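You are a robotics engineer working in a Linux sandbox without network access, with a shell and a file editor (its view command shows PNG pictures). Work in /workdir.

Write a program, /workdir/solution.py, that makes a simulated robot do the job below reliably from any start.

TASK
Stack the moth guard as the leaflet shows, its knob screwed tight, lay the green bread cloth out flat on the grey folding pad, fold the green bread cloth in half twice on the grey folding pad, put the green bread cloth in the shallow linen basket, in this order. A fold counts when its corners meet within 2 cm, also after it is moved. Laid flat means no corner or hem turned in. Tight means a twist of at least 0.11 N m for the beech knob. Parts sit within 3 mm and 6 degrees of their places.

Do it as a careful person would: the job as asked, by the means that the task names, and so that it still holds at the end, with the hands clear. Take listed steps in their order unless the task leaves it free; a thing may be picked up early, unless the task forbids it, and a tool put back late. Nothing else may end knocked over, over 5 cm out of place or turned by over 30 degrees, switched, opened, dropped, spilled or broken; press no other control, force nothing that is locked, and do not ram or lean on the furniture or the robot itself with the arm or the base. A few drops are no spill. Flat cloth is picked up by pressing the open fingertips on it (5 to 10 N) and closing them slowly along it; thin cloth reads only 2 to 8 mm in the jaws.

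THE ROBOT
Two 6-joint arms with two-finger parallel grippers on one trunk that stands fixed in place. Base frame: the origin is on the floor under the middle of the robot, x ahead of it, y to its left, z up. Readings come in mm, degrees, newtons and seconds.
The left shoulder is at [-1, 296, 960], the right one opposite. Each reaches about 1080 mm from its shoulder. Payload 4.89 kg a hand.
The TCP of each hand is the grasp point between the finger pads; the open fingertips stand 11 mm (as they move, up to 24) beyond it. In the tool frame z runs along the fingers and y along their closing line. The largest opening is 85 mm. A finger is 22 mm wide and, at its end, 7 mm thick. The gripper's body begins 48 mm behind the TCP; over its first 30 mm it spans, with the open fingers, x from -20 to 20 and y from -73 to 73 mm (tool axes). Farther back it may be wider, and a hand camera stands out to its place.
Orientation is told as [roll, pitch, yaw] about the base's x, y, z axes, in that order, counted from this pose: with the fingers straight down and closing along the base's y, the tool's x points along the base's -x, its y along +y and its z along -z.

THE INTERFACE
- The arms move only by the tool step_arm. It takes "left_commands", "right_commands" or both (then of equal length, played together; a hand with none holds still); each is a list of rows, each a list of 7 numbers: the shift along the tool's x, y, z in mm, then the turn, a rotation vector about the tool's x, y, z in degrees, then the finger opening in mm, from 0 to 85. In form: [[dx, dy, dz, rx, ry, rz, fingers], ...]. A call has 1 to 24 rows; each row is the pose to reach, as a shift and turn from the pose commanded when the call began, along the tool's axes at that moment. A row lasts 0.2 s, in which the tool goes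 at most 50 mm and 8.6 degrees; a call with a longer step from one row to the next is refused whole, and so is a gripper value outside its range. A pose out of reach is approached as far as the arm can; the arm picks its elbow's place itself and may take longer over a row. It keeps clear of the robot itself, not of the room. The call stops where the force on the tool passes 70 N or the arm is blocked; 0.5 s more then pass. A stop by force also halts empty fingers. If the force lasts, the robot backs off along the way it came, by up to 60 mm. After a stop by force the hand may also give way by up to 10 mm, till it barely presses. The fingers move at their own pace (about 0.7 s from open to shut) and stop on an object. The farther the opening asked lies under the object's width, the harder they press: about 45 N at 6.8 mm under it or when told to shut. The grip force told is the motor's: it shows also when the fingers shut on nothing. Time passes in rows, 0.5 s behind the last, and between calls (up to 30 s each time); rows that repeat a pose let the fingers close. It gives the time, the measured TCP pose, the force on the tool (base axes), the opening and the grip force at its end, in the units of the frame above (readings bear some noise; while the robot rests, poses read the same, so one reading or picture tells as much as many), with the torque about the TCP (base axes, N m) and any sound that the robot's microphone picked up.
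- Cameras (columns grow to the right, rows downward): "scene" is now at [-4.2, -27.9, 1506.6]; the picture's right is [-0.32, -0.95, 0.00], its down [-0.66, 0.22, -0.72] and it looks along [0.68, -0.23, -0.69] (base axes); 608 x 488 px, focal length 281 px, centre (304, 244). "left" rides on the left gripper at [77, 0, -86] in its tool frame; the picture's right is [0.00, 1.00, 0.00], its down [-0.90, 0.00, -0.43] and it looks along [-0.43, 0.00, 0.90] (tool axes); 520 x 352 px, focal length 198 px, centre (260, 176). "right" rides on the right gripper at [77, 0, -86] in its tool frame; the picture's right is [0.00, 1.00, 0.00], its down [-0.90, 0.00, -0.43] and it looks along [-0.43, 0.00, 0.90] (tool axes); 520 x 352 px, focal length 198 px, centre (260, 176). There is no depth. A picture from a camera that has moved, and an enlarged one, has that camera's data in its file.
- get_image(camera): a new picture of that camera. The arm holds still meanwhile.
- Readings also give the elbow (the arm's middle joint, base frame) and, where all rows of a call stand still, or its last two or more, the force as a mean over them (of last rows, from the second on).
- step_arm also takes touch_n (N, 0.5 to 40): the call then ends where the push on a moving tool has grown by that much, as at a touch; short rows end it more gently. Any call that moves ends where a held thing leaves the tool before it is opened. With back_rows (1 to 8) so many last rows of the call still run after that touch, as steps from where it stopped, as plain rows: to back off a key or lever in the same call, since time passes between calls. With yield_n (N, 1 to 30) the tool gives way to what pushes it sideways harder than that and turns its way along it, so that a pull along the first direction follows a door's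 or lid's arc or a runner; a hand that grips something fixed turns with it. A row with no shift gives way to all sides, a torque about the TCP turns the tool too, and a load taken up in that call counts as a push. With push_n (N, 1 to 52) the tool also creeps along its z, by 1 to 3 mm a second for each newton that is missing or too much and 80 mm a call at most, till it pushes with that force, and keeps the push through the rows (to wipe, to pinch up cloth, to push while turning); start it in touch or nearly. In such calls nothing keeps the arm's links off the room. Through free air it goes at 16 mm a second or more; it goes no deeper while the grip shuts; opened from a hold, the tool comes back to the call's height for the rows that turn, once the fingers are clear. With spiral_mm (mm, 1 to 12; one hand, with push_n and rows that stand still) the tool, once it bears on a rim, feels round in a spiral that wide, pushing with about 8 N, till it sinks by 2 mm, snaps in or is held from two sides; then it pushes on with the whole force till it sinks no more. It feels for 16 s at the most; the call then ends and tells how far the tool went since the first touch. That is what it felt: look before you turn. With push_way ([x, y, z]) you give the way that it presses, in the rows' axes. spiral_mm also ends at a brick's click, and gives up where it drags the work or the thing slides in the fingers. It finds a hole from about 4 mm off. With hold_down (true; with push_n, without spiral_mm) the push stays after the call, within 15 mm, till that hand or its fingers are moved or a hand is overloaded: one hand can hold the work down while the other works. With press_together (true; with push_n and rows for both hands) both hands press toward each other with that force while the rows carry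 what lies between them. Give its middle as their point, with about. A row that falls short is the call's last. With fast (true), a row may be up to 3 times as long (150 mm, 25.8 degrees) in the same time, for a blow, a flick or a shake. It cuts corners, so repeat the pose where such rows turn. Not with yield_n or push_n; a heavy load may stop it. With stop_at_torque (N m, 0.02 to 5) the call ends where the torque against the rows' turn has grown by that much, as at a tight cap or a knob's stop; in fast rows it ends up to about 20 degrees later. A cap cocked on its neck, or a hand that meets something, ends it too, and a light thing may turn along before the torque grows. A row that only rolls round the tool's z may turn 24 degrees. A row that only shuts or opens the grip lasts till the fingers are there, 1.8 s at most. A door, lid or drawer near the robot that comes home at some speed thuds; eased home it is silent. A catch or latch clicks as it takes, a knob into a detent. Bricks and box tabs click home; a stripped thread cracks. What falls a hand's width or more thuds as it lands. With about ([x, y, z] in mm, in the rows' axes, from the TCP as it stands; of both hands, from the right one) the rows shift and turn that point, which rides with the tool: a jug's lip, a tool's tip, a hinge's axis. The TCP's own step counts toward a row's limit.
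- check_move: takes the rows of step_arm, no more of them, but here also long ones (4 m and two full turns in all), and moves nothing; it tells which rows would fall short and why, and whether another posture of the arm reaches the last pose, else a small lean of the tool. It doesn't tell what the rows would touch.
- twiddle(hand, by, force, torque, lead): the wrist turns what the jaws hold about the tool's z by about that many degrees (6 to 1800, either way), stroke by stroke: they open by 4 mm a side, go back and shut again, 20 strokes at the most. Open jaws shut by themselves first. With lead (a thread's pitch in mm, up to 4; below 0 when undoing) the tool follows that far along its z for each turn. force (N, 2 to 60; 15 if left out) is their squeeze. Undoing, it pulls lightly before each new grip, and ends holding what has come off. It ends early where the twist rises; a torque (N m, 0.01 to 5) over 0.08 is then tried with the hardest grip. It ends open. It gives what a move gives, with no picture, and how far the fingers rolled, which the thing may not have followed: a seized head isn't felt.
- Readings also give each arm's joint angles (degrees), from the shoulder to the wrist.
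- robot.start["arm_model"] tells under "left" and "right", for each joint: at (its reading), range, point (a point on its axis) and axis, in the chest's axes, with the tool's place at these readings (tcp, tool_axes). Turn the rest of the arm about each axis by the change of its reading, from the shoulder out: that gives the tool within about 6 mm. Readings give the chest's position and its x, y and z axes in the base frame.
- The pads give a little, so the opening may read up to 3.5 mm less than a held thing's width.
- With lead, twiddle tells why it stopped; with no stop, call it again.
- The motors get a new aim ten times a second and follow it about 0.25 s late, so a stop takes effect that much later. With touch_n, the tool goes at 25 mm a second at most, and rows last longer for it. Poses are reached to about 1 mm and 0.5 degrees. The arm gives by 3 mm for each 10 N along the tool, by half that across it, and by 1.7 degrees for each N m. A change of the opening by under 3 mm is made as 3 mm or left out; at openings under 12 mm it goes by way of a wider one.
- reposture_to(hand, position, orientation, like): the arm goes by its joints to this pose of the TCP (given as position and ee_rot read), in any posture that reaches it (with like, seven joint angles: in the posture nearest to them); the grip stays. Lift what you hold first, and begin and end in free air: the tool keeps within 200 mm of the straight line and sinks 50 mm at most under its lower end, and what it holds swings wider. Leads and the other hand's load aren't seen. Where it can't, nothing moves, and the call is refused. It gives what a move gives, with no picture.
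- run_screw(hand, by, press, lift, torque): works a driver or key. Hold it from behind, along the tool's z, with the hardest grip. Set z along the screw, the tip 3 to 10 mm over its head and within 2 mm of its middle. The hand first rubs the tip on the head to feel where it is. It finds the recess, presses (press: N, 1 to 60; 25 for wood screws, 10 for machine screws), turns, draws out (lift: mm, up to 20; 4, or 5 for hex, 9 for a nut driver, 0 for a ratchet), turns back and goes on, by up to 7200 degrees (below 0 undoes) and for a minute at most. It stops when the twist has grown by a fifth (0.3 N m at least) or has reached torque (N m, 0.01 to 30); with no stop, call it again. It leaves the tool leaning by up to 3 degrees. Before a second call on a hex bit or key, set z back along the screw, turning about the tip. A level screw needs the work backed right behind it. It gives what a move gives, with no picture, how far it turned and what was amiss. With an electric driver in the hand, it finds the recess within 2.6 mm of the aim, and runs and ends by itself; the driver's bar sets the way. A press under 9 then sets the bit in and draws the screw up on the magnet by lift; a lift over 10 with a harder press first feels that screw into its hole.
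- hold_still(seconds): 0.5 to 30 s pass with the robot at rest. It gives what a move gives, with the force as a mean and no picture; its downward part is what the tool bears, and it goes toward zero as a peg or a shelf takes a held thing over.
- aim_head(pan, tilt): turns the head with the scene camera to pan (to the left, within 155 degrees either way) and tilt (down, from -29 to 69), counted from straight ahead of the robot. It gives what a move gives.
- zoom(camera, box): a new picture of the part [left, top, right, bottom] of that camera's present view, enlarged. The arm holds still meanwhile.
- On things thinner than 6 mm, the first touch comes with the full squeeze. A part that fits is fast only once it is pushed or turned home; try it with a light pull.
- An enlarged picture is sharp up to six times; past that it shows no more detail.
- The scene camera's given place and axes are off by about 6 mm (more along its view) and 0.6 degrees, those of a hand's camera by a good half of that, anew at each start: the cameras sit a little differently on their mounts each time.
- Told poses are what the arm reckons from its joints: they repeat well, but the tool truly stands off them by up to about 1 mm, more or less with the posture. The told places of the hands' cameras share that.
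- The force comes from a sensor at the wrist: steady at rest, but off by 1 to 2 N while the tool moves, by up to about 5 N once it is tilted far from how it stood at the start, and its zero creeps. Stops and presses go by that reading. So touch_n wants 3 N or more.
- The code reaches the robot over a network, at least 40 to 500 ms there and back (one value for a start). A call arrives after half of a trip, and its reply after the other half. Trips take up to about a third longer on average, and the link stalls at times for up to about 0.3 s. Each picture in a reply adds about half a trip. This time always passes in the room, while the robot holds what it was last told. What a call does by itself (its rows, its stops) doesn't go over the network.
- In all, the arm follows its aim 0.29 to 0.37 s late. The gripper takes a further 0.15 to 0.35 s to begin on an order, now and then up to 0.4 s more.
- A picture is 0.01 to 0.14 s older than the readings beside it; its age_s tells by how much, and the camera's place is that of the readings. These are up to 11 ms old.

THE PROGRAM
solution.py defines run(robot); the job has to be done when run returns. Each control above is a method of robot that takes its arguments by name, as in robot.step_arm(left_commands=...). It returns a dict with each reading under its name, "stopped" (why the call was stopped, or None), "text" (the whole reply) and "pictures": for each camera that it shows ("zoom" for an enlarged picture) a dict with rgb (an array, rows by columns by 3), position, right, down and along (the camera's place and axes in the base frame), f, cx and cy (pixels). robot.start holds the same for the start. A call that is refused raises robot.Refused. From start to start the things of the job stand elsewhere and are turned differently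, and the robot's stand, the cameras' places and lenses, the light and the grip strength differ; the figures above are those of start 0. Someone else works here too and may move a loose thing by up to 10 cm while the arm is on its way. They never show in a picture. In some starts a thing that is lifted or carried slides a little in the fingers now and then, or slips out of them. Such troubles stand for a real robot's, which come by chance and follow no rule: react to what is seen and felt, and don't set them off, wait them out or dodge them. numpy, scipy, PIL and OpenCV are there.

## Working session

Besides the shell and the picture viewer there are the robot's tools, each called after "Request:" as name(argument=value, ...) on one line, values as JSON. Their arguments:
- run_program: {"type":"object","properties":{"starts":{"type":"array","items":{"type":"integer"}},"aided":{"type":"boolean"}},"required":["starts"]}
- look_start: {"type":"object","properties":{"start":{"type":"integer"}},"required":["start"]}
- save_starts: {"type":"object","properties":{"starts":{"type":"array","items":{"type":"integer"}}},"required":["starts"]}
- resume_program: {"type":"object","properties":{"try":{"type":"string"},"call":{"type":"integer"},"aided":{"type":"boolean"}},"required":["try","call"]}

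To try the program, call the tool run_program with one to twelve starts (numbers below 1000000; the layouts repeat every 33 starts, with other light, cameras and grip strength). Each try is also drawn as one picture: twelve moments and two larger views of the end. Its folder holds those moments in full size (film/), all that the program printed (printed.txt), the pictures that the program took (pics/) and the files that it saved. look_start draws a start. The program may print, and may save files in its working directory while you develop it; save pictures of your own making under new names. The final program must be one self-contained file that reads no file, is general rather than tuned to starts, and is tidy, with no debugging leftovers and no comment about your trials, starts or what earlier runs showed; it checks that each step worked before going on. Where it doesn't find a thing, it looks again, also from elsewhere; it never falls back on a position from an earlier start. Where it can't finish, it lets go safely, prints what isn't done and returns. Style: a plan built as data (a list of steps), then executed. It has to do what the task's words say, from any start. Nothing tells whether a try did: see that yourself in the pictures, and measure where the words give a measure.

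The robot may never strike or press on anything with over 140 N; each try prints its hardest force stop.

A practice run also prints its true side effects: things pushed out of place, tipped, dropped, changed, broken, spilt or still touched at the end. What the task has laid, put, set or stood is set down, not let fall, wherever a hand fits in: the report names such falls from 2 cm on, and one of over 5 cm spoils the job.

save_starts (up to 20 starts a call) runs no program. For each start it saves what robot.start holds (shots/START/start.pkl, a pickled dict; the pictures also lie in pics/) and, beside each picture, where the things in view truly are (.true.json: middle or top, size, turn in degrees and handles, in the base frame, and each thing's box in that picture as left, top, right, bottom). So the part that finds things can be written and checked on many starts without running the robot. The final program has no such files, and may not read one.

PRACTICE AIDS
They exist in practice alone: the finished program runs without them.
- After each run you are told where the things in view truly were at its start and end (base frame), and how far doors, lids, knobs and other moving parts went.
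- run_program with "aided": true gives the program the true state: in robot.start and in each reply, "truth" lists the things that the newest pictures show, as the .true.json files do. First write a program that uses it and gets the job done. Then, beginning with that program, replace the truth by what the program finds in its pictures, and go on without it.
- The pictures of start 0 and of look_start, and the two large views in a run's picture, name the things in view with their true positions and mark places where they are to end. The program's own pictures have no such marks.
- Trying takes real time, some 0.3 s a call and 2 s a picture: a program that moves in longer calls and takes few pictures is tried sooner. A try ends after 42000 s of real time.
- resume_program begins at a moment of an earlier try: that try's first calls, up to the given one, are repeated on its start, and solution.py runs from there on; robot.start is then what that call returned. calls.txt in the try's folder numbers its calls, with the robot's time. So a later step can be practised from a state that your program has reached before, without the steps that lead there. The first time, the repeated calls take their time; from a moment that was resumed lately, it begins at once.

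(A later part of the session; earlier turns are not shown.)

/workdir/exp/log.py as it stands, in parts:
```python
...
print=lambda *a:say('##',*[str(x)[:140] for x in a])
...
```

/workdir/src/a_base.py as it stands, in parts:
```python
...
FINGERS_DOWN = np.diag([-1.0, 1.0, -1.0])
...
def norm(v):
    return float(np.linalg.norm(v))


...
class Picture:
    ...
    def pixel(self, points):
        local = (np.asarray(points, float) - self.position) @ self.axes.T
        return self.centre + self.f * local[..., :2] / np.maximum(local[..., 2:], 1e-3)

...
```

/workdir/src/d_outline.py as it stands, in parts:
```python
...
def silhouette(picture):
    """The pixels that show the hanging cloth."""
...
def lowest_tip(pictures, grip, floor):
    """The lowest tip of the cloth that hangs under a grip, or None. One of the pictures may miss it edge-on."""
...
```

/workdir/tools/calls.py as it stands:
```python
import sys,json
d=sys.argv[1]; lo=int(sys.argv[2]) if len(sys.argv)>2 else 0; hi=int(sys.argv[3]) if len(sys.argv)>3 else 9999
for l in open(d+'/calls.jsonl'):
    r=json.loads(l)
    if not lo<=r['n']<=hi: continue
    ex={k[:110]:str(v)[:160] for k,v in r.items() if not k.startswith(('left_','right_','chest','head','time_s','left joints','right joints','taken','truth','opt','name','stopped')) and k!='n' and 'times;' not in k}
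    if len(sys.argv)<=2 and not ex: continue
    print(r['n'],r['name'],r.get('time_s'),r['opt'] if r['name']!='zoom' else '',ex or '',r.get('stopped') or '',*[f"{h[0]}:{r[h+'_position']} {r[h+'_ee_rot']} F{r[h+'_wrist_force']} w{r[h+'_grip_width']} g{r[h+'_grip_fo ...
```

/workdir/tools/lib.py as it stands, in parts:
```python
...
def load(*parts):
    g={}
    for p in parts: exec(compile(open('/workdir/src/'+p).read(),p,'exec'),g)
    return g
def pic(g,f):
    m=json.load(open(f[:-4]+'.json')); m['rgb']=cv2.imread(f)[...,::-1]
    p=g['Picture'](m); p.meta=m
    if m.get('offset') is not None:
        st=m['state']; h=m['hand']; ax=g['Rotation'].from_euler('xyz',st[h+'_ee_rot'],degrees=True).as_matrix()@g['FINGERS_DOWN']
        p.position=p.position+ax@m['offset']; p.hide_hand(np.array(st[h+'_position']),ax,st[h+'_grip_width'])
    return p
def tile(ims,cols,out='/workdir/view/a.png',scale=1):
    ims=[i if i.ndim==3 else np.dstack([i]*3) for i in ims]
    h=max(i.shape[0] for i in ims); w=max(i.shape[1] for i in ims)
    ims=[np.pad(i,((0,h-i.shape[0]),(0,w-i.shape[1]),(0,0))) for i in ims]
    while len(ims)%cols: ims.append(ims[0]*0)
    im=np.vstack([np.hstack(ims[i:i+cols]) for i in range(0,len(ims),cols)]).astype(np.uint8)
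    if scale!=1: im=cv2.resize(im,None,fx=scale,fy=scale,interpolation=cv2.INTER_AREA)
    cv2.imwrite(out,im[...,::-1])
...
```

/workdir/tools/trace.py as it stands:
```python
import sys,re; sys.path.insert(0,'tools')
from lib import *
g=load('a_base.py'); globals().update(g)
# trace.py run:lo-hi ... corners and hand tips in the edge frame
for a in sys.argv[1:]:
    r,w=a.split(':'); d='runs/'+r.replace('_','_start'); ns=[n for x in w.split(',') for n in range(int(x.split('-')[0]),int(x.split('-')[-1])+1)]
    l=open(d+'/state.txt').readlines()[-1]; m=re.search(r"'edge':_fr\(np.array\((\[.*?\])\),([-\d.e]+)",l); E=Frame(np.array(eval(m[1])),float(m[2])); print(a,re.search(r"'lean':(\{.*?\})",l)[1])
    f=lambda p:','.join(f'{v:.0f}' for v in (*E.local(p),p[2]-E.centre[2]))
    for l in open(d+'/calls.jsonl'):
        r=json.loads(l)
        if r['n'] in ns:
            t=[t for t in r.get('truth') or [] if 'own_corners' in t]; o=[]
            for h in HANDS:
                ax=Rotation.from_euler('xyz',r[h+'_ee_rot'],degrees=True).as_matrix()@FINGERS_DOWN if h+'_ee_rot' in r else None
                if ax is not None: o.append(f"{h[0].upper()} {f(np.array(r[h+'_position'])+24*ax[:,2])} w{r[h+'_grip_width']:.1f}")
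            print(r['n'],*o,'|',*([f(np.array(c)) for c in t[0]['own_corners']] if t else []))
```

View /workdir/view/a.png

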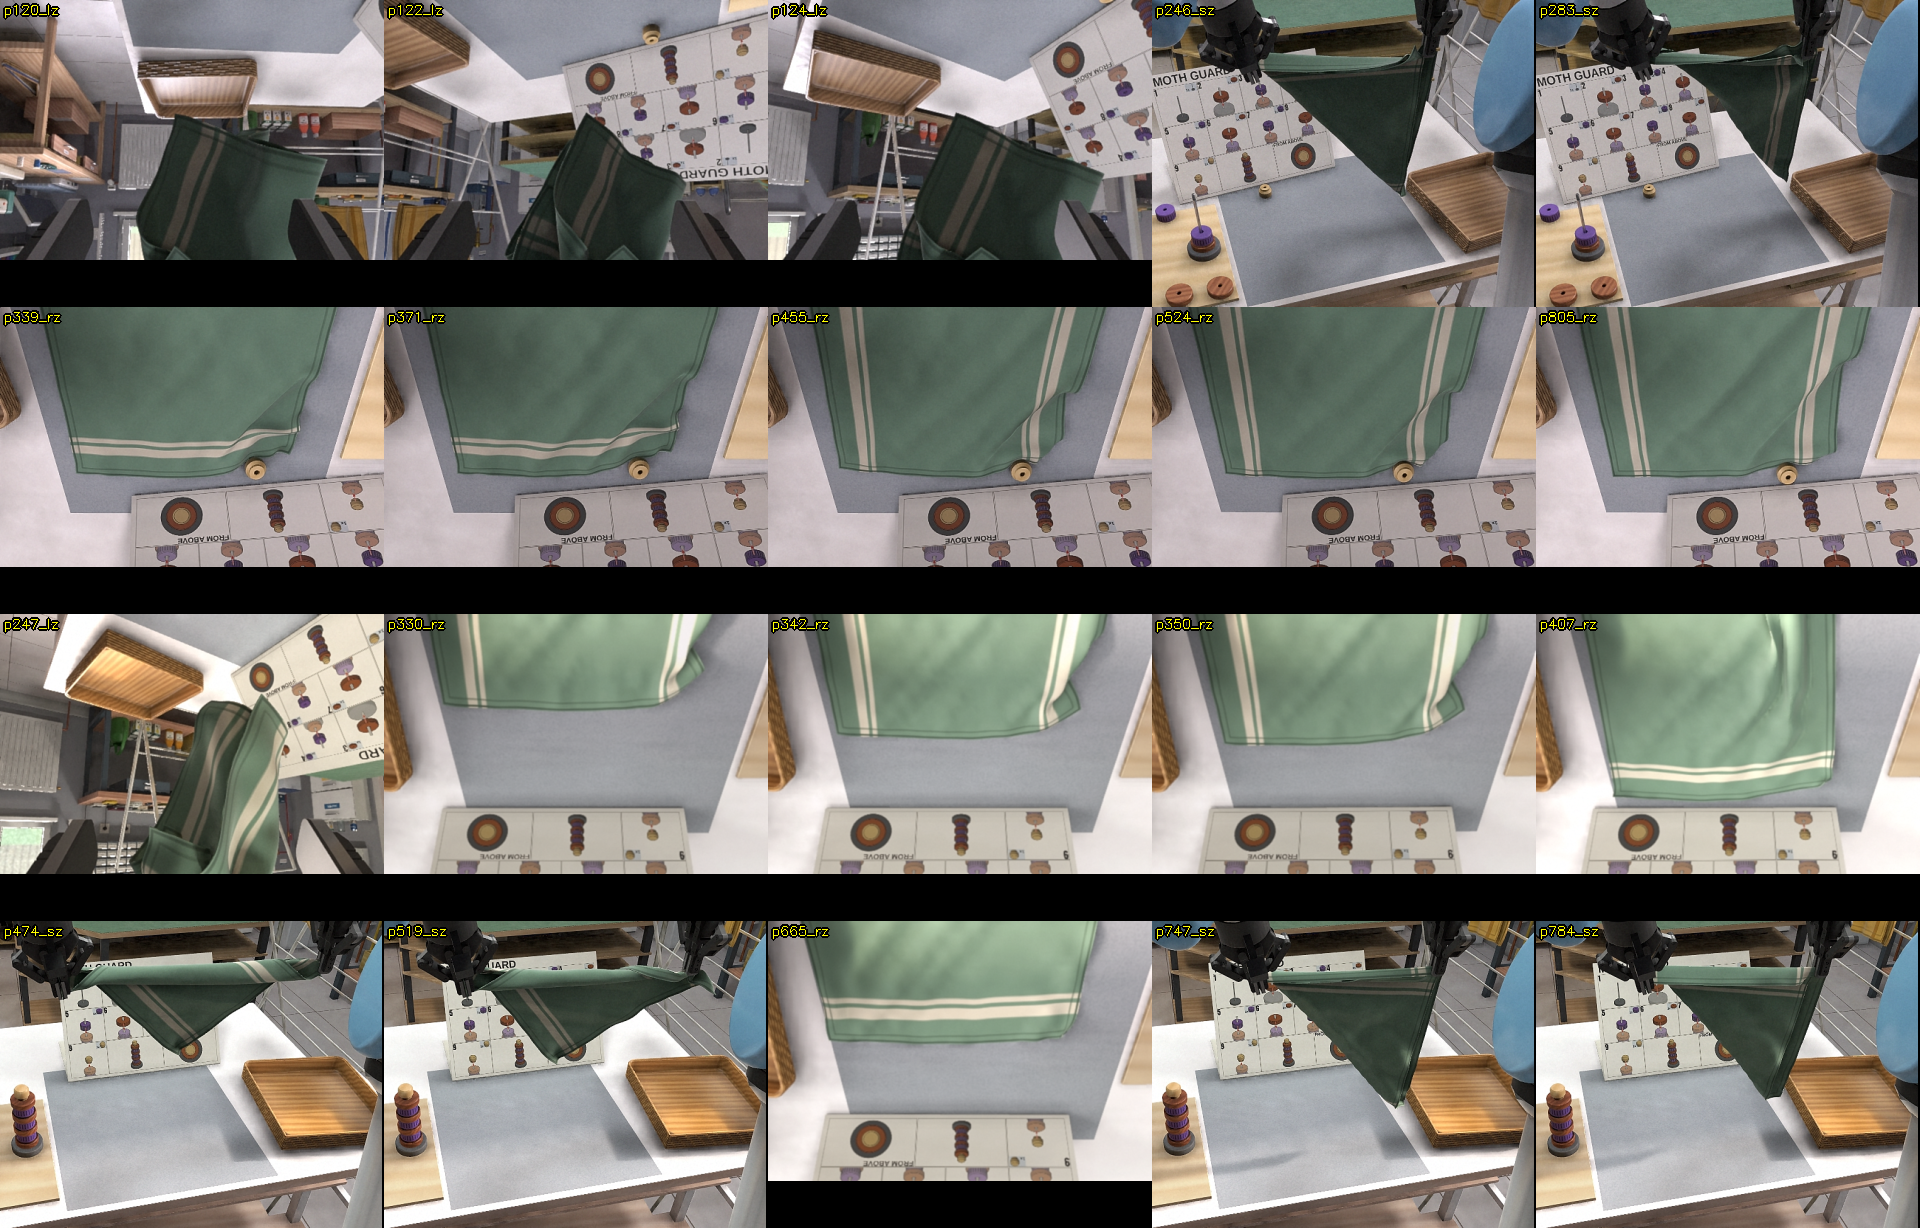

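```bash
cd /workdir && python3 tools/trace.py 048_785:330-346,645-661; python3 tools/calls.py runs/048_start785 331 346 right | cut -c1-160; cat src/b_room.py
```

```text
048_785:330-346,645-661 {'left':48,'right':45}
330 | 227,-188,0 182,157,0 -89,142,14 -32,-134,-122
331 L -76,142,7 w1.7 R 207,-23,24 w69.9 | 227,-188,0 182,157,0 -89,142,14 -31,-133,-122
332 L -76,142,7 w1.7 R 207,-23,3 w69.9 | 227,-189,0 182,157,0 -89,142,14 -32,-134,-122
333 L -76,142,7 w1.7 R 208,-23,3 w70.8 | 227,-189,0 182,157,0 -89,142,14 -32,-134,-122
334 L -76,141,107 w55.6 R 208,-23,3 w70.8 | 228,-187,0 182,157,0 -1,184,-126 -7,-168,-126
335 L -158,828,309 w85.3 R 208,-23,3 w70.8 | 228,-187,0 182,157,0 1,183,-126 -1,-169,-124
336 L -158,828,309 w85.3 R 208,-23,3 w70.8 | 228,-187,0 182,157,0 1,183,-126 -1,-169,-124
337 L -157,828,309 w85.3 R 337,-15,4 w69.9 | 270,-184,0 233,171,0 0,179,-90 4,-168,-88
338 L -157,827,309 w85.3 R 337,-15,44 w69.9 | 270,-184,0 233,171,0 -1,179,-90 5,-168,-86
339 L -157,827,309 w85.3 R 172,-1,327 w84.8 | 270,-184,0 233,171,0 -1,179,-90 5,-168,-86
340 | 270,-184,0 233,171,0 -1,179,-90 5,-168,-86
341 L -157,827,309 w85.3 R 211,-1,356 w84.8 | 270,-184,0 233,171,0 -1,179,-90 5,-168,-86
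342 | 270,-184,0 233,171,0 -1,179,-90 5,-168,-86
343 L -157,827,309 w85.3 R 249,-14,25 w69.9 | 270,-184,0 233,171,0 -1,179,-90 5,-168,-86
344 L -157,827,309 w85.3 R 249,-14,2 w69.9 | 270,-184,0 233,171,0 -1,179,-90 5,-168,-86
345 L -157,827,309 w85.3 R 336,-10,4 w69.9 | 284,-182,0 236,173,0 -12,170,-82 -6,-176,-70
346 L -157,827,309 w85.3 R 336,-10,44 w69.9 | 284,-182,0 236,173,0 -9,170,-82 0,-176,-70
645 | -81,160,6 223,143,20 226,-202,0 -29,-145,-124
646 L -75,160,7 w2.1 R 209,-21,24 w70.3 | -81,160,6 223,143,20 226,-202,0 -29,-145,-124
647 L -75,160,7 w2.1 R 209,-21,2 w70.3 | -81,160,6 223,143,20 226,-202,0 -29,-145,-124
648 L -75,160,7 w2.1 R 209,-21,2 w71.2 | -81,160,6 223,143,20 226,-202,0 -30,-145,-124
649 L -74,160,107 w55.6 R 209,-21,2 w71.2 | -0,174,-122 223,142,20 226,-202,0 -28,-166,-126
650 L -161,829,308 w85.3 R 209,-21,2 w71.2 | -1,174,-122 223,142,20 226,-202,0 -22,-167,-126
651 L -161,829,308 w85.3 R 209,-21,2 w70.8 | -1,174,-122 223,142,20 226,-202,0 -23,-167,-126
652 L -161,829,308 w85.3 R 354,-13,6 w70.3 | -9,170,-88 253,143,20 267,-197,0 -21,-177,-88
653 L -161,829,308 w85.3 R 354,-13,45 w70.3 | -10,170,-88 253,143,20 267,-197,0 -21,-177,-88
654 L -161,829,308 w85.3 R 172,1,326 w85.3 | -10,170,-88 253,143,20 267,-197,0 -21,-177,-88
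655 | -10,170,-88 253,143,20 267,-197,0 -21,-177,-88
656 L -161,829,308 w85.3 R 211,1,355 w85.3 | -10,170,-88 253,143,20 267,-197,0 -21,-177,-88
657 | -10,170,-88 253,143,20 267,-197,0 -21,-177,-88
658 L -161,829,308 w85.3 R 245,-14,24 w70.3 | -10,170,-88 253,143,20 267,-197,0 -21,-177,-88
659 L -161,829,308 w85.3 R 245,-14,3 w70.3 | -10,170,-88 253,143,20 267,-197,0 -21,-177,-88
660 L -161,829,308 w85.3 R 348,-7,6 w70.3 | -12,168,-90 254,143,20 271,-195,0 -20,-177,-86
661 L -161,829,308 w85.3 R 348,-6,45 w70.3 | -11,168,-90 254,143,20 271,-195,0 -18,-176,-86
331 step_arm 761.2 {}  
332 step_arm 763.5 {'touch_n': 4}  stopped in row 8 (right hand): the force on the tool changed by as much as was asked; the commanded pose now lies on the row'
333 step_arm 764.5 {}  
334 step_arm 767.9 {}  
335 step_arm 772.9 {}  
336 step_arm 774.0 {}  
337 step_arm 776.8 {'push_n': 4, 'push_way': [0.6494480483301838, 0.003981458133077438, 0.7603955421431995]}  
338 step_arm 777.8 {}  
339 step_arm 781.0 {}  
340 zoom None   
341 step_arm 782.9 {}  
342 zoom None   
343 step_arm 786.0 {}  
344 step_arm 788.4 {'touch_n': 4}  stopped in row 8 (right hand): the force on the tool changed by as much as was asked; the commanded pose now lies on the row'
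345 step_arm 790.6 {'push_n': 4, 'push_way': [0.6414496315691578, 3.469446951953614e-18, 0.7671651518152997]}  
346 step_arm 791.6 {}  


# ---------------------------------------------------------------- the table and what stands on it

class Room:
    """The table, pad and basket; what a hand must keep clear of is listed as upright posts (x, y, top, radius)."""

    def __init__(self, body):
        self.body = body
        self.z = np.mean([body.pose(h)[0][2] for h in HANDS]) - 320
        self.pad = self.basket = None
        self.posts = {}

    def clearance(self, hand, p, axes, opening, ignore=()):
        """The gap in mm between a hand at a pose and the nearest thing."""
        balls = self.body.reach[hand].balls(np.asarray(p, float), axes, opening)
        gap = (balls[:, 2] - balls[:, 3])[balls[:, 3] > 15].min() - self.z
        posts = [post for name, group in self.posts.items() if name not in ignore for post in group]
        if posts:
            posts = np.array(posts, float)
            beside = np.linalg.norm(balls[:, None, :2] - posts[:, :2], axis=-1) - posts[:, 3]
            above = balls[:, 2:3] - posts[:, 2]
            apart = np.where((beside > 0) & (above > 0), np.hypot(beside, above), np.maximum(beside, above))
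            gap = min(gap, (apart - balls[:, 3:]).min())
        return float(gap)

    def ease(self, hand, poses, opening, ignore=()):
        """The least of spare reach and clearance over some poses; below zero they will not do."""
        return min(min(self.body.reach[hand].margin(p, axes), self.clearance(hand, p, axes, opening, ignore))
                   for p, axes in poses)

    def twist(self, hand, pose):
        """How far the wrist has to roll to get to a pose."""
        solve = self.body.reach[hand].solve
        return abs(solve(*pose)[1][6] - solve(*self.body.aim[hand])[1][6])

    def over(self, hand, p, axes, opening=None, height=225):
        """Waypoints up to a height above the table, across and down to a pose."""
        here, facing = self.body.aim[hand]
        stops = []
        for place, turned, wide in ((here, facing, None), (p, axes, opening)):
            if place[2] < self.z + height - 10:
                stops.append((self.body.reach[hand].nearest(at_height(place, self.z + height), turned), turned, wide))
        return self.body.route(hand, stops + [(p, axes, opening)])

    def hop(self, hand, p, axes, opening=None, height=225, **options):
        return self.body.travel({hand: self.over(hand, p, axes, opening, height)}, **options)

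    def berth(self, hand):
        """A place out of the way, in front of the hand's own shoulder."""
        reach = self.body.reach[hand]
        return at_height(reach.base + [380, -60 * reach.side, 0], self.z + 330)

    def park(self, *hands):
        ways = {hand: self.over(hand, self.berth(hand), tool_axes(0), 85) for hand in hands
                if norm(self.body.aim[hand][0] - self.berth(hand)) > 40}
        if ways:
            self.body.travel(ways)

    def view(self, hand, point, distance, radius=None, leans=(-6, 4, -16, 14, -26, 24, -38, 36), yaws=range(-180, 180, 30)):
        """A picture of a point from as nearly above as the hand gets."""
        poses = []
        for lean in leans:
            for yaw in yaws:
                axes = tool_axes(yaw, lean)
                camera = self.body.camera(hand, (np.zeros(3), axes))[0]
                pose = point - distance * (axes @ unit([-0.115, 0, 1])) - camera, axes
                cost = abs(lean + 6) + 0.08 * self.twist(hand, pose) - 10 * min(0, self.ease(hand, [pose], 85) - 8)
                poses.append((cost, pose))
        self.hop(hand, *min(poses, key=lambda option: option[0])[1], 85)
        return self.body.look(hand, point, radius) if radius else self.body.look(hand)

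    def sweep(self, point, height=450):
        """Two enlarged pictures from one place of the right hand's camera that together show the whole pad."""
        body, pictures = self.body, []
        stances = [tool_axes(self.pad.yaw, lean) for lean in (-8, 12)]
        stances = [(body.camera("right", (np.zeros(3), axes))[0], axes) for axes in stances]
        eye = point - 95 * self.pad.x + height * UP
        for camera, axes in 2 * stances:
            eye = body.reach["right"].nearest(eye - camera, axes, 8) + camera
        for (camera, axes), ahead in zip(stances, (-135, 100)):
            self.hop("right", eye - camera, axes, 85)
            pictures.append(body.look("right", point + ahead * self.pad.x, 195))
        return pictures

    def green_heaps(self, picture, near, half):
        """The middles of green patches on the table, the largest first."""
        plan = Plan(picture, at_height(near, self.z + 30), half, 4.0)
        green = tint(plan.rgb, "green")
        mask = plan.seen & (green - ndimage.median_filter(green[::8, ::8], 15).repeat(8, 0).repeat(8, 1)
                            [:len(green), :len(green)] > 0.14)
        labels, count = ndimage.label(opened(closed(mask, 3), 4))
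        patches = sorted((plan.xy[labels == k + 1] for k in range(count)), key=len, reverse=True)
        return [patch for patch in patches if len(patch) > 250]

    def calibrate(self):
        """Finds where the hand cameras sit, from their own fingers seen against several backgrounds."""
        body = self.body
        self.park(*HANDS)
        views = {h: [body.first[h]] for h in HANDS}
        body.camera_offset = {h: np.zeros(3) for h in HANDS}
        for yaw in (110, 55, -50, 0):
            body.travel({h: [(None, tool_axes(yaw * body.reach[h].side), 85)] for h in HANDS})
            for hand in HANDS:
                views[hand].append((body.look(hand), body.pose(hand), body.width(hand)))
        body.camera_offset = {h: camera_offset(views[h]) for h in HANDS}

    def survey(self):
        """Finds the table's height, the pad under the cloth and the basket."""
        self.park(*HANDS)
        heaps = self.green_heaps(self.body.look("scene"), np.array([520.0, 0, 0]), 680)
        ahead = [np.array([760.0, y, self.z]) for y in (-300, -80, -520)]
        for near in [at_height(heap.mean(0), self.z) for heap in heaps[:2]] + ahead:
            pictures = [self.view("right", near + [-70, y, 0], 500, leans=(0, 10, 20, 30), yaws=(0,)) for y in (0, -240)]
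            z = table_height(pictures, near, self.z + np.arange(-130, 130, 4.0))
            pad = Square(pictures[0], at_height(near, z), 190, (390, 490), "slate")
            heaps = self.green_heaps(pictures[0], pad.centre, 300)
            if pad.score > 0.2 and heaps:
                break
        else:
            raise Miss("the pad with the cloth is not in sight")
        self.posts["cloth"] = [(*xy, z + 85, 16) for xy in heaps[0][::24]]
        self.z = z
        self.z = self.touch(pad)
        pad = self.pad = Square(pictures[0], at_height(pad.centre, self.z), 40, (390, 490), "slate")
        self.posts["leaflet"] = [(*pad.at(pad.half + back, y)[:2], self.z + top, 30) for y in range(-304, 305, 38)
                                 for back, top in ((-50, 60), (-25, 130), (0, 200), (30, 280))]
        self.basket = Frame(pad.at(0, -pad.half - 160, BASKET_HEIGHT), pad.yaw)
        if not self.see_basket(pictures[1]):
            self.find_basket()
        self.park("right")

    def see_basket(self, picture):
        """Notes where the basket is, if a picture shows it."""
        basket = Square(picture, self.basket.centre, 190, (220, 315), "brown")
        if basket.score < 0.38:
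            return False
        self.basket = basket
        edge = np.linspace(-1, 1, 17) * basket.half
        self.posts["basket"] = [(*basket.at(*xy)[:2], self.z + BASKET_HEIGHT + 5, 9) for along in edge
                                for side in edge[[0, -1]] for xy in ((along, side), (side, along))]
        return True

    def find_basket(self):
        for shift in ((0, 0), (-80, 60), (80, -60), (-60, -120)):
            if self.see_basket(self.view("right", self.basket.at(*shift), 400)):
                return
        raise Miss("the basket is not in sight")

    def touch(self, pad):
        """The pad's height, felt on a bare spot."""
        axes = tool_axes(0)
        spots = [pad.at(x, y, finger_length(0)) for x in (-180, -120, -50) for y in range(-120, 121, 40)]
        spot = max(spots, key=lambda p: self.ease("right", [(p, axes)], 0))
        self.hop("right", spot + 24 * UP, axes, 0)
        if not self.body.go("right", spot - 48 * UP, touch_n=3, pace=2)["stopped"]:
            raise Miss("the pad is not where it was seen")
        return self.body.pose("right")[0][2] - finger_length(0)
```

```bash
cd /workdir && cat > tools/tiperr.py <<'E'
import sys,re,glob,json,numpy as np
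R=[]
for d in sorted(sum((glob.glob(f'runs/{a}_*') for a in sys.argv[1:]),[])):
    C={r['n']:r for r in map(json.loads,open(d+'/calls.jsonl'))}
    z=None
    for l in open(d+'/log.txt'):
        if '.grey folding pad' in l: z=eval(l.split('pad')[1])[2]
        if '.tip' in l:
            n=int(l.split('|')[1]); e=np.array(eval(l.split('.tip')[1]))
            c=np.array([t for t in C[n]['truth'] if 'own_corners' in t][0]['own_corners']); t=[t for t in C[n]['truth'] if 'own_corners' in t][0]
            hz=max(C[n-1]['left_position'][2],C[n-1]['right_position'][2])-z
            R.append((c[:,2].min()-z,np.linalg.norm(e),d[-3:],n,hz,t['foot_top_z'][0]-z))
for lo,hi in ((0,180),(180,220),(220,260),(260,300),(300,340),(340,600)):
    s=[r for r in R if lo<=r[0]<hi]; print(lo,hi,len(s),'bad',sum(r[1]>25 for r in s),[f'{r[2]}:{r[3]}/{r[1]:.0f}/{r[0]-r[5]:.0f}' for r in s if r[1]>25][:14])
print(sorted(round(r[0]) for r in R if r[4]<560))
E
python3 tools/tiperr.py 040 041 042 048; grep -h "\.edge" runs/04[0128]_*/log.txt | awk '{print $(NF-3),$(NF-1)}' | tr '\n' ';'
```

```text
[-234.2,-0.5] 219.00;[-238.2,0.3] 219.00;[-232.5,0.3] 219.00;[-236.5,0.4] 219.00;[-233.7,-0.4] 219.00;[-239.1,0.2] 219.00;[-234,0.2] 219.00;[-231.4,0.3] 219.00;[-232.6,-0.3] 219.00;[-234.9,-0.5] 219.00;[-232.5,0.5] 219.00;[-235.9,-0.3] 219.00;[-234.4,-0.7] 219.00;[-233.6,-0.9] 219.00;[-232.1,-0.3] 219.00;[-234.9,-0.4] 219.00;[-234.9,1.6] 219.00;[-235.6,-0.2] 219.00;[-233.3,-2] 219.00;[-234.6,0.9] 219.00;[-236.3,-0.2] 219.00;[-232.8,1] 219.00;[-237.6,0.5] 219.00;[-235.6,-0.2] 219.00;[-235,0.2] 219.00;[-235.3,1.5] 219.00;[-236.2,0.6] 219.00;[-235.6,-0.3] 219.00;[-234.1,-0.5] 219.00;[-236.1,-0.4] 219.00;[-237.1,-0.1] 219.00;[-237.9,0.9] 219.00;[-232.5,0.1] 219.00;[-233.3,1] 219.00;[-231.4,-1.1] 219.00;[-238.7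,0.8] 219.00;[-231.6,-0.7] 219.00;[-237.8,0.9] 219.00;[-234.3,0.8] 219.00;[-232.2,0.9] 219.00;[-236.3,-0.4] 219.00;[-233.4,-0.1] 219.00;[-234,0.8] 219.00;[-205.5,0.4] 195.00;[-234.6,0.1] 219.00;[-234.7,0.7] 219.00;[-232.7,-0.2] 219.00;[-233.7,0.7] 219.00;Traceback (most recent call last):
  File "/workdir/tools/tiperr.py", line 12, in <module>
    R.append((c[:,2].min()-z,np.linalg.norm(e),d[-3:],n,hz,t['foot_top_z'][0]-z))
                                                           ~^^^^^^^^^^^^^^
KeyError: 'foot_top_z'
```

```bash
cd /workdir && sed -i "s/,t\['foot_top_z'\]\[0\]-z))/,0))/; s#/{r\[0\]-r\[5\]:.0f}##" tools/tiperr.py && python3 tools/tiperr.py 040 041 042 048; cat > tools/bias.py <<'E'
import sys,glob,json,numpy as np
for d in sorted(sum((glob.glob(f'runs/{a}_*') for a in sys.argv[1:]),[])):
    R=[json.loads(l) for l in open(d+'/calls.jsonl')]; o=[]
    for i,r in enumerate(R):
        a=r.get('args') or r.get('k') or {}
        if a.get('push_n')==4 and i+1<len(R):
            o.append(f"{np.degrees(np.arccos(min(1,a['push_way'][2]))):.0f}:{R[i+1]['right_wrist_force'][2]:.1f}/{r['right_wrist_force'][2]:.0f}")
    print(d[-3:],*o[:12])
E
head -c 600 runs/048_start785/calls.jsonl; echo; python3 tools/bias.py 048; grep -n "class Square" -A42 src/c_see.py
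```

```text
0 180 5 bad 0 []
180 220 136 bad 4 ['664:305/56', '728:552/33', '736:320/162', '782:140/51']
220 260 196 bad 19 ['695:453/34', '695:1000/76', '702:346/36', '717:279/121', '723:604/137', '727:257/41', '727:265/95', '728:543/35', '741:432/28', '741:711/99', '745:355/33', '782:124/94', '782:132/69', '782:634/26']
260 300 54 bad 27 ['660:275/26', '673:556/157', '685:224/30', '693:663/73', '695:794/42', '695:907/99', '700:620/175', '700:628/237', '700:637/149', '706:266/107', '723:715/36', '727:535/204', '727:550/274', '728:357/63']
300 340 42 bad 25 ['665:460/202', '665:468/106', '665:476/54', '684:266/130', '684:274/116', '690:233/104', '700:712/168', '700:721/127', '702:263/162', '702:380/39', '705:247/84', '713:259/60', '718:244/76', '718:252/60']
340 600 72 bad 61 ['660:506/192', '660:521/193', '660:536/113', '660:602/205', '665:297/77', '665:305/79', '665:313/80', '665:341/73', '665:349/78', '665:375/44', '665:403/198', '665:417/93', '665:425/170', '672:268/49']
[164, 184, 208, 210, 214, 225, 225, 227, 227, 230, 235, 237, 240, 240, 240, 240, 242, 245, 245, 246, 246, 246, 247, 248, 249, 250, 251, 252, 252, 253, 253, 254, 254, 254, 254, 256, 256, 258, 258, 258, 258, 259, 262, 263, 264, 264, 264, 266, 267, 270, 270, 271, 271, 272, 272, 273, 273, 275, 277, 279, 280, 280, 282, 283, 283, 284, 284, 286, 286, 288, 291, 291, 294, 295, 297, 297, 298, 300, 300, 303, 303, 304, 305, 305, 306, 306, 310, 310, 311, 311, 312, 312, 313, 316, 317, 320, 327, 330, 330, 331, 332, 332, 332, 335, 336, 336, 337, 338, 340, 340, 340, 343, 344, 347, 347, 347, 347, 348, 348, 350, 351, 351, 353, 356, 356, 357, 357, 359, 360, 362, 367, 367, 369, 372, 372, 372, 374, 376, 377, 377, 377, 380, 382, 383, 390, 391, 391, 392, 392, 393, 396, 397, 398, 398, 398, 400, 400, 400, 400, 400, 402, 404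, 412, 416, 422, 422, 440, 443, 450]
{"n": 1, "name": "step_arm", "opt": {}, "stopped": null, "time_s": 1.7, "left_position": [438.1, 503.0, 1022.0], "left_ee_rot": [0.0, 0.0, 0.1], "left_wrist_force": [0.3, 0.3, 0.2], "left_moment": [-0.03, 0.05, -0.01], "left_grip_width": 85.3, "left_grip_force": 0.0, "left_joint angles": [-32.7, -15.6, 0.0, 121.2, 105.7, 90.0, -32.6], "left_elbow": [-32.9, 352.1, 1369.0], "right_position": [439.9, -479.6, 1044.8], "right_ee_rot": [0.0, -0.3, 0.0], "right_wrist_force": [0.4, 0.3, 0.3], "right_moment": [-0.07, 0.08, 0.02], "right_grip_width": 85.3, "right_grip_force": 0.0, "right_joint angles": 
760
761
768
769
774
781
782
785
786
787
788
791
94:class Square(Frame):
95-    """A square on the table that has more of a colour than what is round it."""
96-
97-    def __init__(self, picture, near, within, sides, colour):
98-        plan = Plan(picture, near, within + 0.72 * sides[1], 3.0)
99-        image, size = tint(plan.rgb, colour), len(plan.rgb)
100-        inside = ndimage.binary_erosion(plan.seen, iterations=3).astype(np.float32)
101-        allowed = np.linalg.norm(plan.xy - near[:2], axis=-1) < within
102-        self.score = -1.0
103-        for yaw in np.arange(-45, 45, 1.0):
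104-            spin = cv2.getRotationMatrix2D(((size - 1) / 2,) * 2, yaw, 1)
105-            dx, dy = slopes(cv2.warpAffine(image, spin, (size, size), borderMode=cv2.BORDER_REPLICATE), 1.0)
106-            weight = cv2.warpAffine(inside, spin, (size, size)) / (np.hypot(dx, dy) + 0.15)
107-            for half in range(int(sides[0] / 6), int(sides[1] / 6) + 1):
108-                ends, flanks = cv2.blur(dx * weight, (1, 2 * half + 1)), cv2.blur(dy * weight, (2 * half + 1, 1))
109-                score = (np.roll(ends, half, 1) - np.roll(ends, -half, 1)
110-                         + np.roll(flanks, half, 0) - np.roll(flanks, -half, 0)) * allowed / 4
111-                row, column = np.unravel_index(np.argmax(score), score.shape)
112-                if score[row, column] > self.score:
113-                    self.score, self.yaw, self.half = float(score[row, column]), yaw, 3.0 * half
114-                    self.centre = plan.point(*(cv2.invertAffineTransform(spin) @ [column, row, 1])[::-1])
115-        super().__init__(self.centre, self.yaw)
116-
117-
118-def edge_field(plan):
119-    """The directions of all edges as complex numbers of twice their angle, whichever side is the brighter."""
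120-    steps = [dx + 1j * dy for dx, dy in (slopes(channel, 1.1) for channel in log_colours(plan.rgb))]
121-    return sum(s * s for s in steps) / (sum(np.abs(s) ** 2 for s in steps) + 0.07 ** 2)
122-
123-
124-def agreement(plan, field, kernel):
125-    field = field * ndimage.binary_erosion(plan.seen, iterations=2)
126-    return sum(cv2.filter2D(part(field).astype(np.float32), -1, part(kernel).astype(np.float32))
127-               for part in (np.real, np.imag))
128-
129-
130-def round_things(picture, near, within, cell, radii, colour):
131-    """Circles on a level plane as (score, centre, radius), the plainest first; any edge counts without a colour."""
132-    plan = Plan(picture, near, within + radii[1] + 4 * cell, cell)
133-    if colour:
134-        dx, dy = slopes(tint(plan.rgb, colour), 1.3)
135-        field, order = -(dx + 1j * dy) / (np.hypot(dx, dy) + 0.1), 1
136-    else:
```

```bash
cd /workdir && sed -i "s/r.get('args') or r.get('k')/r.get('opt')/" tools/bias.py && python3 tools/bias.py 048 042; cat tools/tiptest.py tools/lib.py tools/off.py; sed -n 1,93p src/c_see.py
```

```text
727 32:-0.8/6 0:0.0/4 0:0.2/3 0:0.2/2 0:3.5/5 0:0.1/4 0:0.3/4 0:0.3/4 0:0.5/3 8:0.2/3 0:-0.3/5 0:-0.1/3
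728 0:-0.4/4 0:-0.4/4 0:-0.5/4 0:-0.3/4 0:-0.5/5 8:-0.4/6 0:-0.3/4 0:-0.3/3 0:-0.4/5 0:0.2/6 0:-0.7/4 0:4.4/5
729 0:0.3/4 16:-0.7/3 0:0.1/3 0:-0.7/5 0:-0.3/5 0:4.3/4 0:-0.3/4 0:-0.4/5
732 0:-0.8/6 0:-0.4/5 0:-0.2/4 0:-0.1/3 0:3.2/4 0:-0.4/3 0:0.0/4
734 0:-0.6/5 0:-0.6/5 0:-0.2/3 0:-0.5/4 0:-0.5/4 0:3.0/3 0:-0.6/3 0:-0.4/5
736 0:0.6/5 24:-0.9/3 0:-1.0/4 0:-0.1/4 0:-0.3/2 0:2.4/5 0:-0.1/2 0:-0.1/3
740 0:0.3/4 0:-0.1/4 0:-0.2/6 0:-0.2/4 0:3.9/4 0:-0.2/4 0:-0.3/5
741 16:1.1/5 0:1.6/4 0:1.5/4 0:0.6/4 0:3.8/4 0:1.2/4 0:0.7/4 0:0.4/5 0:0.4/3 40:1.0/4 8:1.0/4 0:0.8/3
742 0:0.1/5 0:-0.5/4 0:-0.6/4 0:-0.2/4 0:4.0/4 0:-0.5/4 0:-1.1/4
744 40:0.2/4 0:-0.9/3 0:-0.5/5 0:-0.3/3 0:2.7/5 0:-0.8/3 0:-0.8/4
745 0:-1.0/4 0:-1.3/4 0:-0.8/5 0:-1.1/5 24:0.3/4 0:-1.2/4 0:-1.4/3 0:-0.4/5 0:-0.7/4 0:2.9/4 0:-0.6/3 0:-1.5/4
747 0:-1.2/4 0:-1.0/3 0:-1.1/4 0:-0.5/4 0:-1.0/4 0:-0.9/4 0:-0.7/3 0:3.4/3 0:-0.3/3 0:-0.7/4
760 41:0.2/4 0:0.2/3 0:-0.2/4 0:-0.2/3 0:-0.2/2
761 0:-1.0/3 0:-0.2/5 0:-0.2/5 0:-0.5/5 0:-0.3/4
768 0:0.1/6 0:-0.4/2 0:0.1/4 0:-0.4/2 0:-0.1/4 0:-0.8/3 1:0.1/4 0:-0.4/4 0:-0.8/4 0:-0.7/5 1:-0.1/2 0:-0.4/4
769 0:-0.8/6 0:-0.2/2 40:-0.5/4 0:-0.2/6 0:0.1/3 32:-0.6/4 32:-0.6/2 0:-0.1/6 0:0.1/4 0:-0.3/3 0:0.1/6
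774 8:-0.3/3 0:0.2/4 0:-0.1/6 0:-0.5/3 8:-0.8/4 0:0.5/4 16:0.3/3 0:0.2/4 0:-0.3/4 0:-0.2/3 0:-0.5/4
781 0:0.0/5 0:0.6/3 0:1.1/4 0:0.5/4 0:-0.4/4
782 0:0.2/4 0:0.3/4 8:0.4/4 8:0.3/4 0:0.0/3 8:0.3/4 0:0.3/3 0:0.3/4 0:-0.1/4 0:0.4/3 8:0.5/5 0:0.8/3
785 41:4.7/5 40:4.8/5 40:4.8/5 16:2.0/5 40:5.0/6 40:5.4/6 40:5.3/5 40:5.0/5 40:4.9/5 40:5.0/5 40:5.5/6 40:5.8/6
786 8:0.3/4 0:0.2/3 24:0.3/4 0:-0.1/4 0:-0.1/4 0:0.1/4 0:0.4/4
787 32:0.6/3 0:0.5/4 0:0.3/4 0:0.0/4 0:0.1/5
788 16:0.8/4 0:-0.4/4 0:-0.5/4 0:-0.4/4 32:1.1/5 16:0.5/3 0:0.5/5 0:1.1/4 0:0.9/3
791 0:-0.4/6 0:-0.2/4 0:-0.3/4 0:-0.7/4 0:-0.3/4 0:-0.3/4 0:-0.8/4
import sys,re; sys.path.insert(0,'tools')
from lib import *
g=load('a_base.py','c_see.py','d_outline.py'); globals().update(g)
def cases(pat):
    for d in sorted(glob.glob(f'runs/{pat}_start*')):
        for l in open(d+'/log.txt'):
            if '] took' in l:
                n=int(l.split('|')[1]); fs=[glob.glob(f'{d}/p{k:03d}_[lr]z.png') for k in (n-5,n-3,n-1)]
                if all(fs):
                    P=[pic(g,f[0]) for f in fs]; h=P[0].meta['hand']; o=('left','right')[h=='left']; st=P[0].meta['state']
                    ax=Rotation.from_euler('xyz',st[o+'_ee_rot'],degrees=True).as_matrix()@FINGERS_DOWN
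                    C=[np.array([t for t in p.meta['truth'] if 'own_corners' in t][0]['own_corners']) for p in P]
                    k=np.argmin(C[2][:,2]); t=[t for t in P[2].meta['truth'] if 'own_corners' in t][0]
                    yield d[5:].replace('start','')+f':{n}',P,np.array(st[o+'_position'])+20*ax[:,2],C[2][k],C[0][k],t
if __name__=='__main__':
    E=[]
    for name,P,grip,c,c0,t in cases(sys.argv[1]):
        tip=lowest_tip(P,grip,800); e=tip-c if tip is not None else np.full(3,999.); E.append(e)
        if norm(e-[0,0,4])>float(sys.argv[2]): print(name,e.round(),'moved %.0f'%norm(c-c0),'rel',(c-grip).round())
    E=np.array(E); print(len(E),np.percentile(E,(10,25,50,75,90),axis=0).round(1))
import json,glob,os,sys,pickle
import numpy as np, cv2
def load(*parts):
    g={}
    for p in parts: exec(compile(open('/workdir/src/'+p).read(),p,'exec'),g)
    return g
def pic(g,f):
    m=json.load(open(f[:-4]+'.json')); m['rgb']=cv2.imread(f)[...,::-1]
    p=g['Picture'](m); p.meta=m
    if m.get('offset') is not None:
        st=m['state']; h=m['hand']; ax=g['Rotation'].from_euler('xyz',st[h+'_ee_rot'],degrees=True).as_matrix()@g['FINGERS_DOWN']
        p.position=p.position+ax@m['offset']; p.hide_hand(np.array(st[h+'_position']),ax,st[h+'_grip_width'])
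    return p
def tile(ims,cols,out='/workdir/view/a.png',scale=1):
    ims=[i if i.ndim==3 else np.dstack([i]*3) for i in ims]
    h=max(i.shape[0] for i in ims); w=max(i.shape[1] for i in ims)
    ims=[np.pad(i,((0,h-i.shape[0]),(0,w-i.shape[1]),(0,0))) for i in ims]
    while len(ims)%cols: ims.append(ims[0]*0)
    im=np.vstack([np.hstack(ims[i:i+cols]) for i in range(0,len(ims),cols)]).astype(np.uint8)
    if scale!=1: im=cv2.resize(im,None,fx=scale,fy=scale,interpolation=cv2.INTER_AREA)
    cv2.imwrite(out,im[...,::-1])
def label(im,t,y=14):
    cv2.putText(im,t,(3,y),0,0.45,(0,0,0),3); cv2.putText(im,t,(3,y),0,0.45,(255,255,0),1); return im
def things(s):
    T={}
    for c in ['scene','left','right']:
        for x in json.load(open(f'/workdir/shots/{s%33}/pics/000_{c}.true.json'))['things']:
            T[(x['name'],tuple(x.get('centre',x.get('top'))))]=x
    o={}
    for k,x in T.items(): o.setdefault(k[0],[]).append(x)
    return o
import sys,pickle,types; sys.path.insert(0,'tools')
from lib import *
g=load('a_base.py','c_see.py','d_outline.py','b_room.py','e_guard.py','f_cloth.py','g_fold.py','h_plan.py'); globals().update(g)
def _fr(c,y,h):
    f=Frame(c,y); f.half=h; f.score=1; return f
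def state(run,n):
    d='/workdir/runs/'+run.replace('_','_start'); s=int(run.split('_')[1])
    st=pickle.load(open(f'/workdir/shots/{s%33}/start.pkl','rb')); b=Body(types.SimpleNamespace(start=st)); room=Room(b); G=Guard(room,LEAFLET); C=Folder(room)
    S=eval([l.split(' ',1)[1] for l in open(d+'/state.txt') if int(l.split(' ',1)[0])<=n][-1])
    for o,x in zip((room,G,C,b),S): vars(o).update(x)
    for l in open(d+'/calls.jsonl'):
        r=json.loads(l)
        if r['n']<=n: b.state.update(r)
    b.aim={h:b.pose(h) for h in HANDS}
    return b,room,G,C


# ---------------------------------------------------------------- seeing

PAD_EDGE_BIAS = np.array([-0.3, 0.0, -1.4])


def log_colours(rgb, blur=0.7):
    """Brightness, green over red and green over blue, all as logarithms."""
    logs = np.log(cv2.GaussianBlur(rgb.astype(np.float32), (0, 0), blur) + 6)
    return logs.mean(-1), logs[..., 1] - logs[..., 0], logs[..., 1] - logs[..., 2]


def disc(radius):
    return cv2.getStructuringElement(cv2.MORPH_ELLIPSE, (2 * int(radius) + 1,) * 2)


def opened(mask, radius):
    return cv2.morphologyEx(mask.astype(np.uint8), cv2.MORPH_OPEN, disc(radius)) > 0


def closed(mask, radius):
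    return cv2.morphologyEx(mask.astype(np.uint8), cv2.MORPH_CLOSE, disc(radius)) > 0


def largest(mask):
    labels, count = ndimage.label(mask)
    return labels == 1 + np.argmax(np.bincount(labels.ravel())[1:]) if count else mask


def sample(image, pixels):
    return ndimage.map_coordinates(image, [pixels[..., 1], pixels[..., 0]], order=1, mode="nearest")


def left_of(v):
    return np.stack([-v[..., 1], v[..., 0]], -1)


def blurred(image, sigma):
    return cv2.GaussianBlur(np.asarray(image, np.float32), (0, 0), sigma)


def slopes(image, sigma):
    """The steps of an image along its columns and rows, scaled so that an edge gives its height."""
    down, across = np.gradient(blurred(image, sigma))
    return 2.5 * sigma * across, 2.5 * sigma * down


def tint(rgb, name):
    """How strongly each pixel has a colour."""
    light, over_red, over_blue = log_colours(rgb)
    return {"red": -over_red + 0.6 * np.minimum(over_blue, 0), "purple": -over_blue - 0.4 * np.maximum(over_red, 0),
            "yellow": over_blue - over_red / 2, "brown": over_blue / 2 - over_red, "grey": 2 * over_red - over_blue - light,
            "green": np.minimum(over_red + 0.45 * over_blue, 2 * over_blue + 0.45 * over_red + 0.1),
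            "slate": -np.log(blurred(rgb.max(-1), 0.7) + 6)}[name]


class Plan:
    """One or several pictures redrawn on a level plane; columns run along x, rows along y."""

    def __init__(self, pictures, centre, half, cell=1.0):
        self.origin, self.z, self.cell = np.array(centre[:2], float) - half, centre[2], cell
        steps = np.arange(0, 2 * half + cell / 2, cell)
        self.xy = np.stack(np.meshgrid(steps, steps), -1) + self.origin
        colours, weights = [], []
        for picture in pictures if isinstance(pictures, list) else [pictures]:
            pixels = picture.pixel(np.dstack([self.xy, np.full(self.xy.shape[:2], self.z)])).astype(np.float32)
            coarse = 0.4 * cell * picture.f / norm(picture.position - centre)
            rgb = cv2.GaussianBlur(picture.rgb, (0, 0), coarse) if coarse > 0.6 else picture.rgb
            depth = cv2.distanceTransform(np.pad(picture.free, 1).astype(np.uint8), cv2.DIST_L2, 3)[1:-1, 1:-1]
            colours.append(cv2.remap(rgb, pixels, None, cv2.INTER_CUBIC, borderMode=cv2.BORDER_REPLICATE))
            weights.append(cv2.remap(depth, pixels, None, cv2.INTER_NEAREST)[..., None].astype(float) ** 8 + 1e-3)
        self.rgb = np.rint(sum(c * w for c, w in zip(colours, weights)) / sum(weights)).astype(np.uint8)
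        self.seen = sum(weights)[..., 0] > 0.1

    def point(self, row, column):
        return np.array([*(self.origin + self.cell * np.array([column, row])), self.z])


def table_height(pictures, centre, heights):
    """The height of the level plane on which the pictures agree best."""
    scores = []
    for z in heights:
        plans = [Plan(picture, at_height(centre, z), 480, 5.0) for picture in pictures]
        edges = []
        for plan in plans:
            steps = np.dstack([s for channel in log_colours(plan.rgb) for s in slopes(channel, 1.5)])
            inside = ndimage.binary_erosion(plan.seen, iterations=4)[..., None]
            edges.append(inside * steps / (np.linalg.norm(steps, axis=-1, keepdims=True) + 0.15))
        scores.append(sum((a * b).sum() for k, a in enumerate(edges) for b in edges[:k]))
    return float(heights[np.argmax(scores)])
```

```bash
cd /workdir; head -5 runs/048_start785/log.txt; ls runs/048_start785 | grep -E "p0[12].*png"; cat > /tmp/t.py <<'E'
import sys; sys.path.insert(0,'tools')
from lib import *
g=load('a_base.py','c_see.py','d_outline.py'); globals().update(g)
ims=[]
for f in sorted(glob.glob('runs/048_start785/p01[5-9]_r.png'))[:2]:
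    p=pic(g,f); ims.append(p.rgb.copy())
ims.append(ims[0]*0)
for d,n in (('048_start782',124),('048_start782',168),('048_start785',247),('048_start785',255),('048_start782',669)):
    P=[pic(g,glob.glob(f'runs/{d}/p{k:03d}_[lr]z.png')[0]) for k in (n-4,n-2,n)]
    h=P[0].meta['hand']; o=('left','right')[h=='left']; st=P[0].meta['state']
    ax=Rotation.from_euler('xyz',st[o+'_ee_rot'],degrees=True).as_matrix()@FINGERS_DOWN
    tip=lowest_tip(P,np.array(st[o+'_position'])+20*ax[:,2],806)
    for p in P:
        im=p.rgb.copy(); s=silhouette(p); c,_=cv2.findContours(s.astype(np.uint8),cv2.RETR_LIST,cv2.CHAIN_APPROX_NONE); cv2.drawContours(im,c,-1,(255,0,255),2)
        C=np.array([t for t in p.meta['truth'] if 'own_corners' in t][0]['own_corners'])
        cv2.circle(im,tuple(p.pixel(C[np.argmin(C[:,2])]).astype(int)),6,(0,255,255),2)
        if tip is not None: cv2.circle(im,tuple(p.pixel(tip).astype(int)),6,(255,0,0),2)
        ims.append(im)
tile(ims,6,scale=0.6)
E
rm -f view/a.png; python3 /tmp/t.py
```

```text
[  35|21|31s] .see_basket True [721,-744.5,794.5] -9.00 135.00 0.61
[  39|22|36s] .offset [0.6,-4.5,-0.3] [2,-1.5,-5.3]
[  39|22|36s] .grey folding pad [758.4,-365.9,748.5]
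[  39|22|36s] .PAD -3.00
[  39|22|36s] .basket [721,-744.5,794.5]
p010_r.png
p012_l.png
p013_r.png
p014_s.png
p016_r.png
p018_r.png
p024_lz.png
p026_lz.png
```

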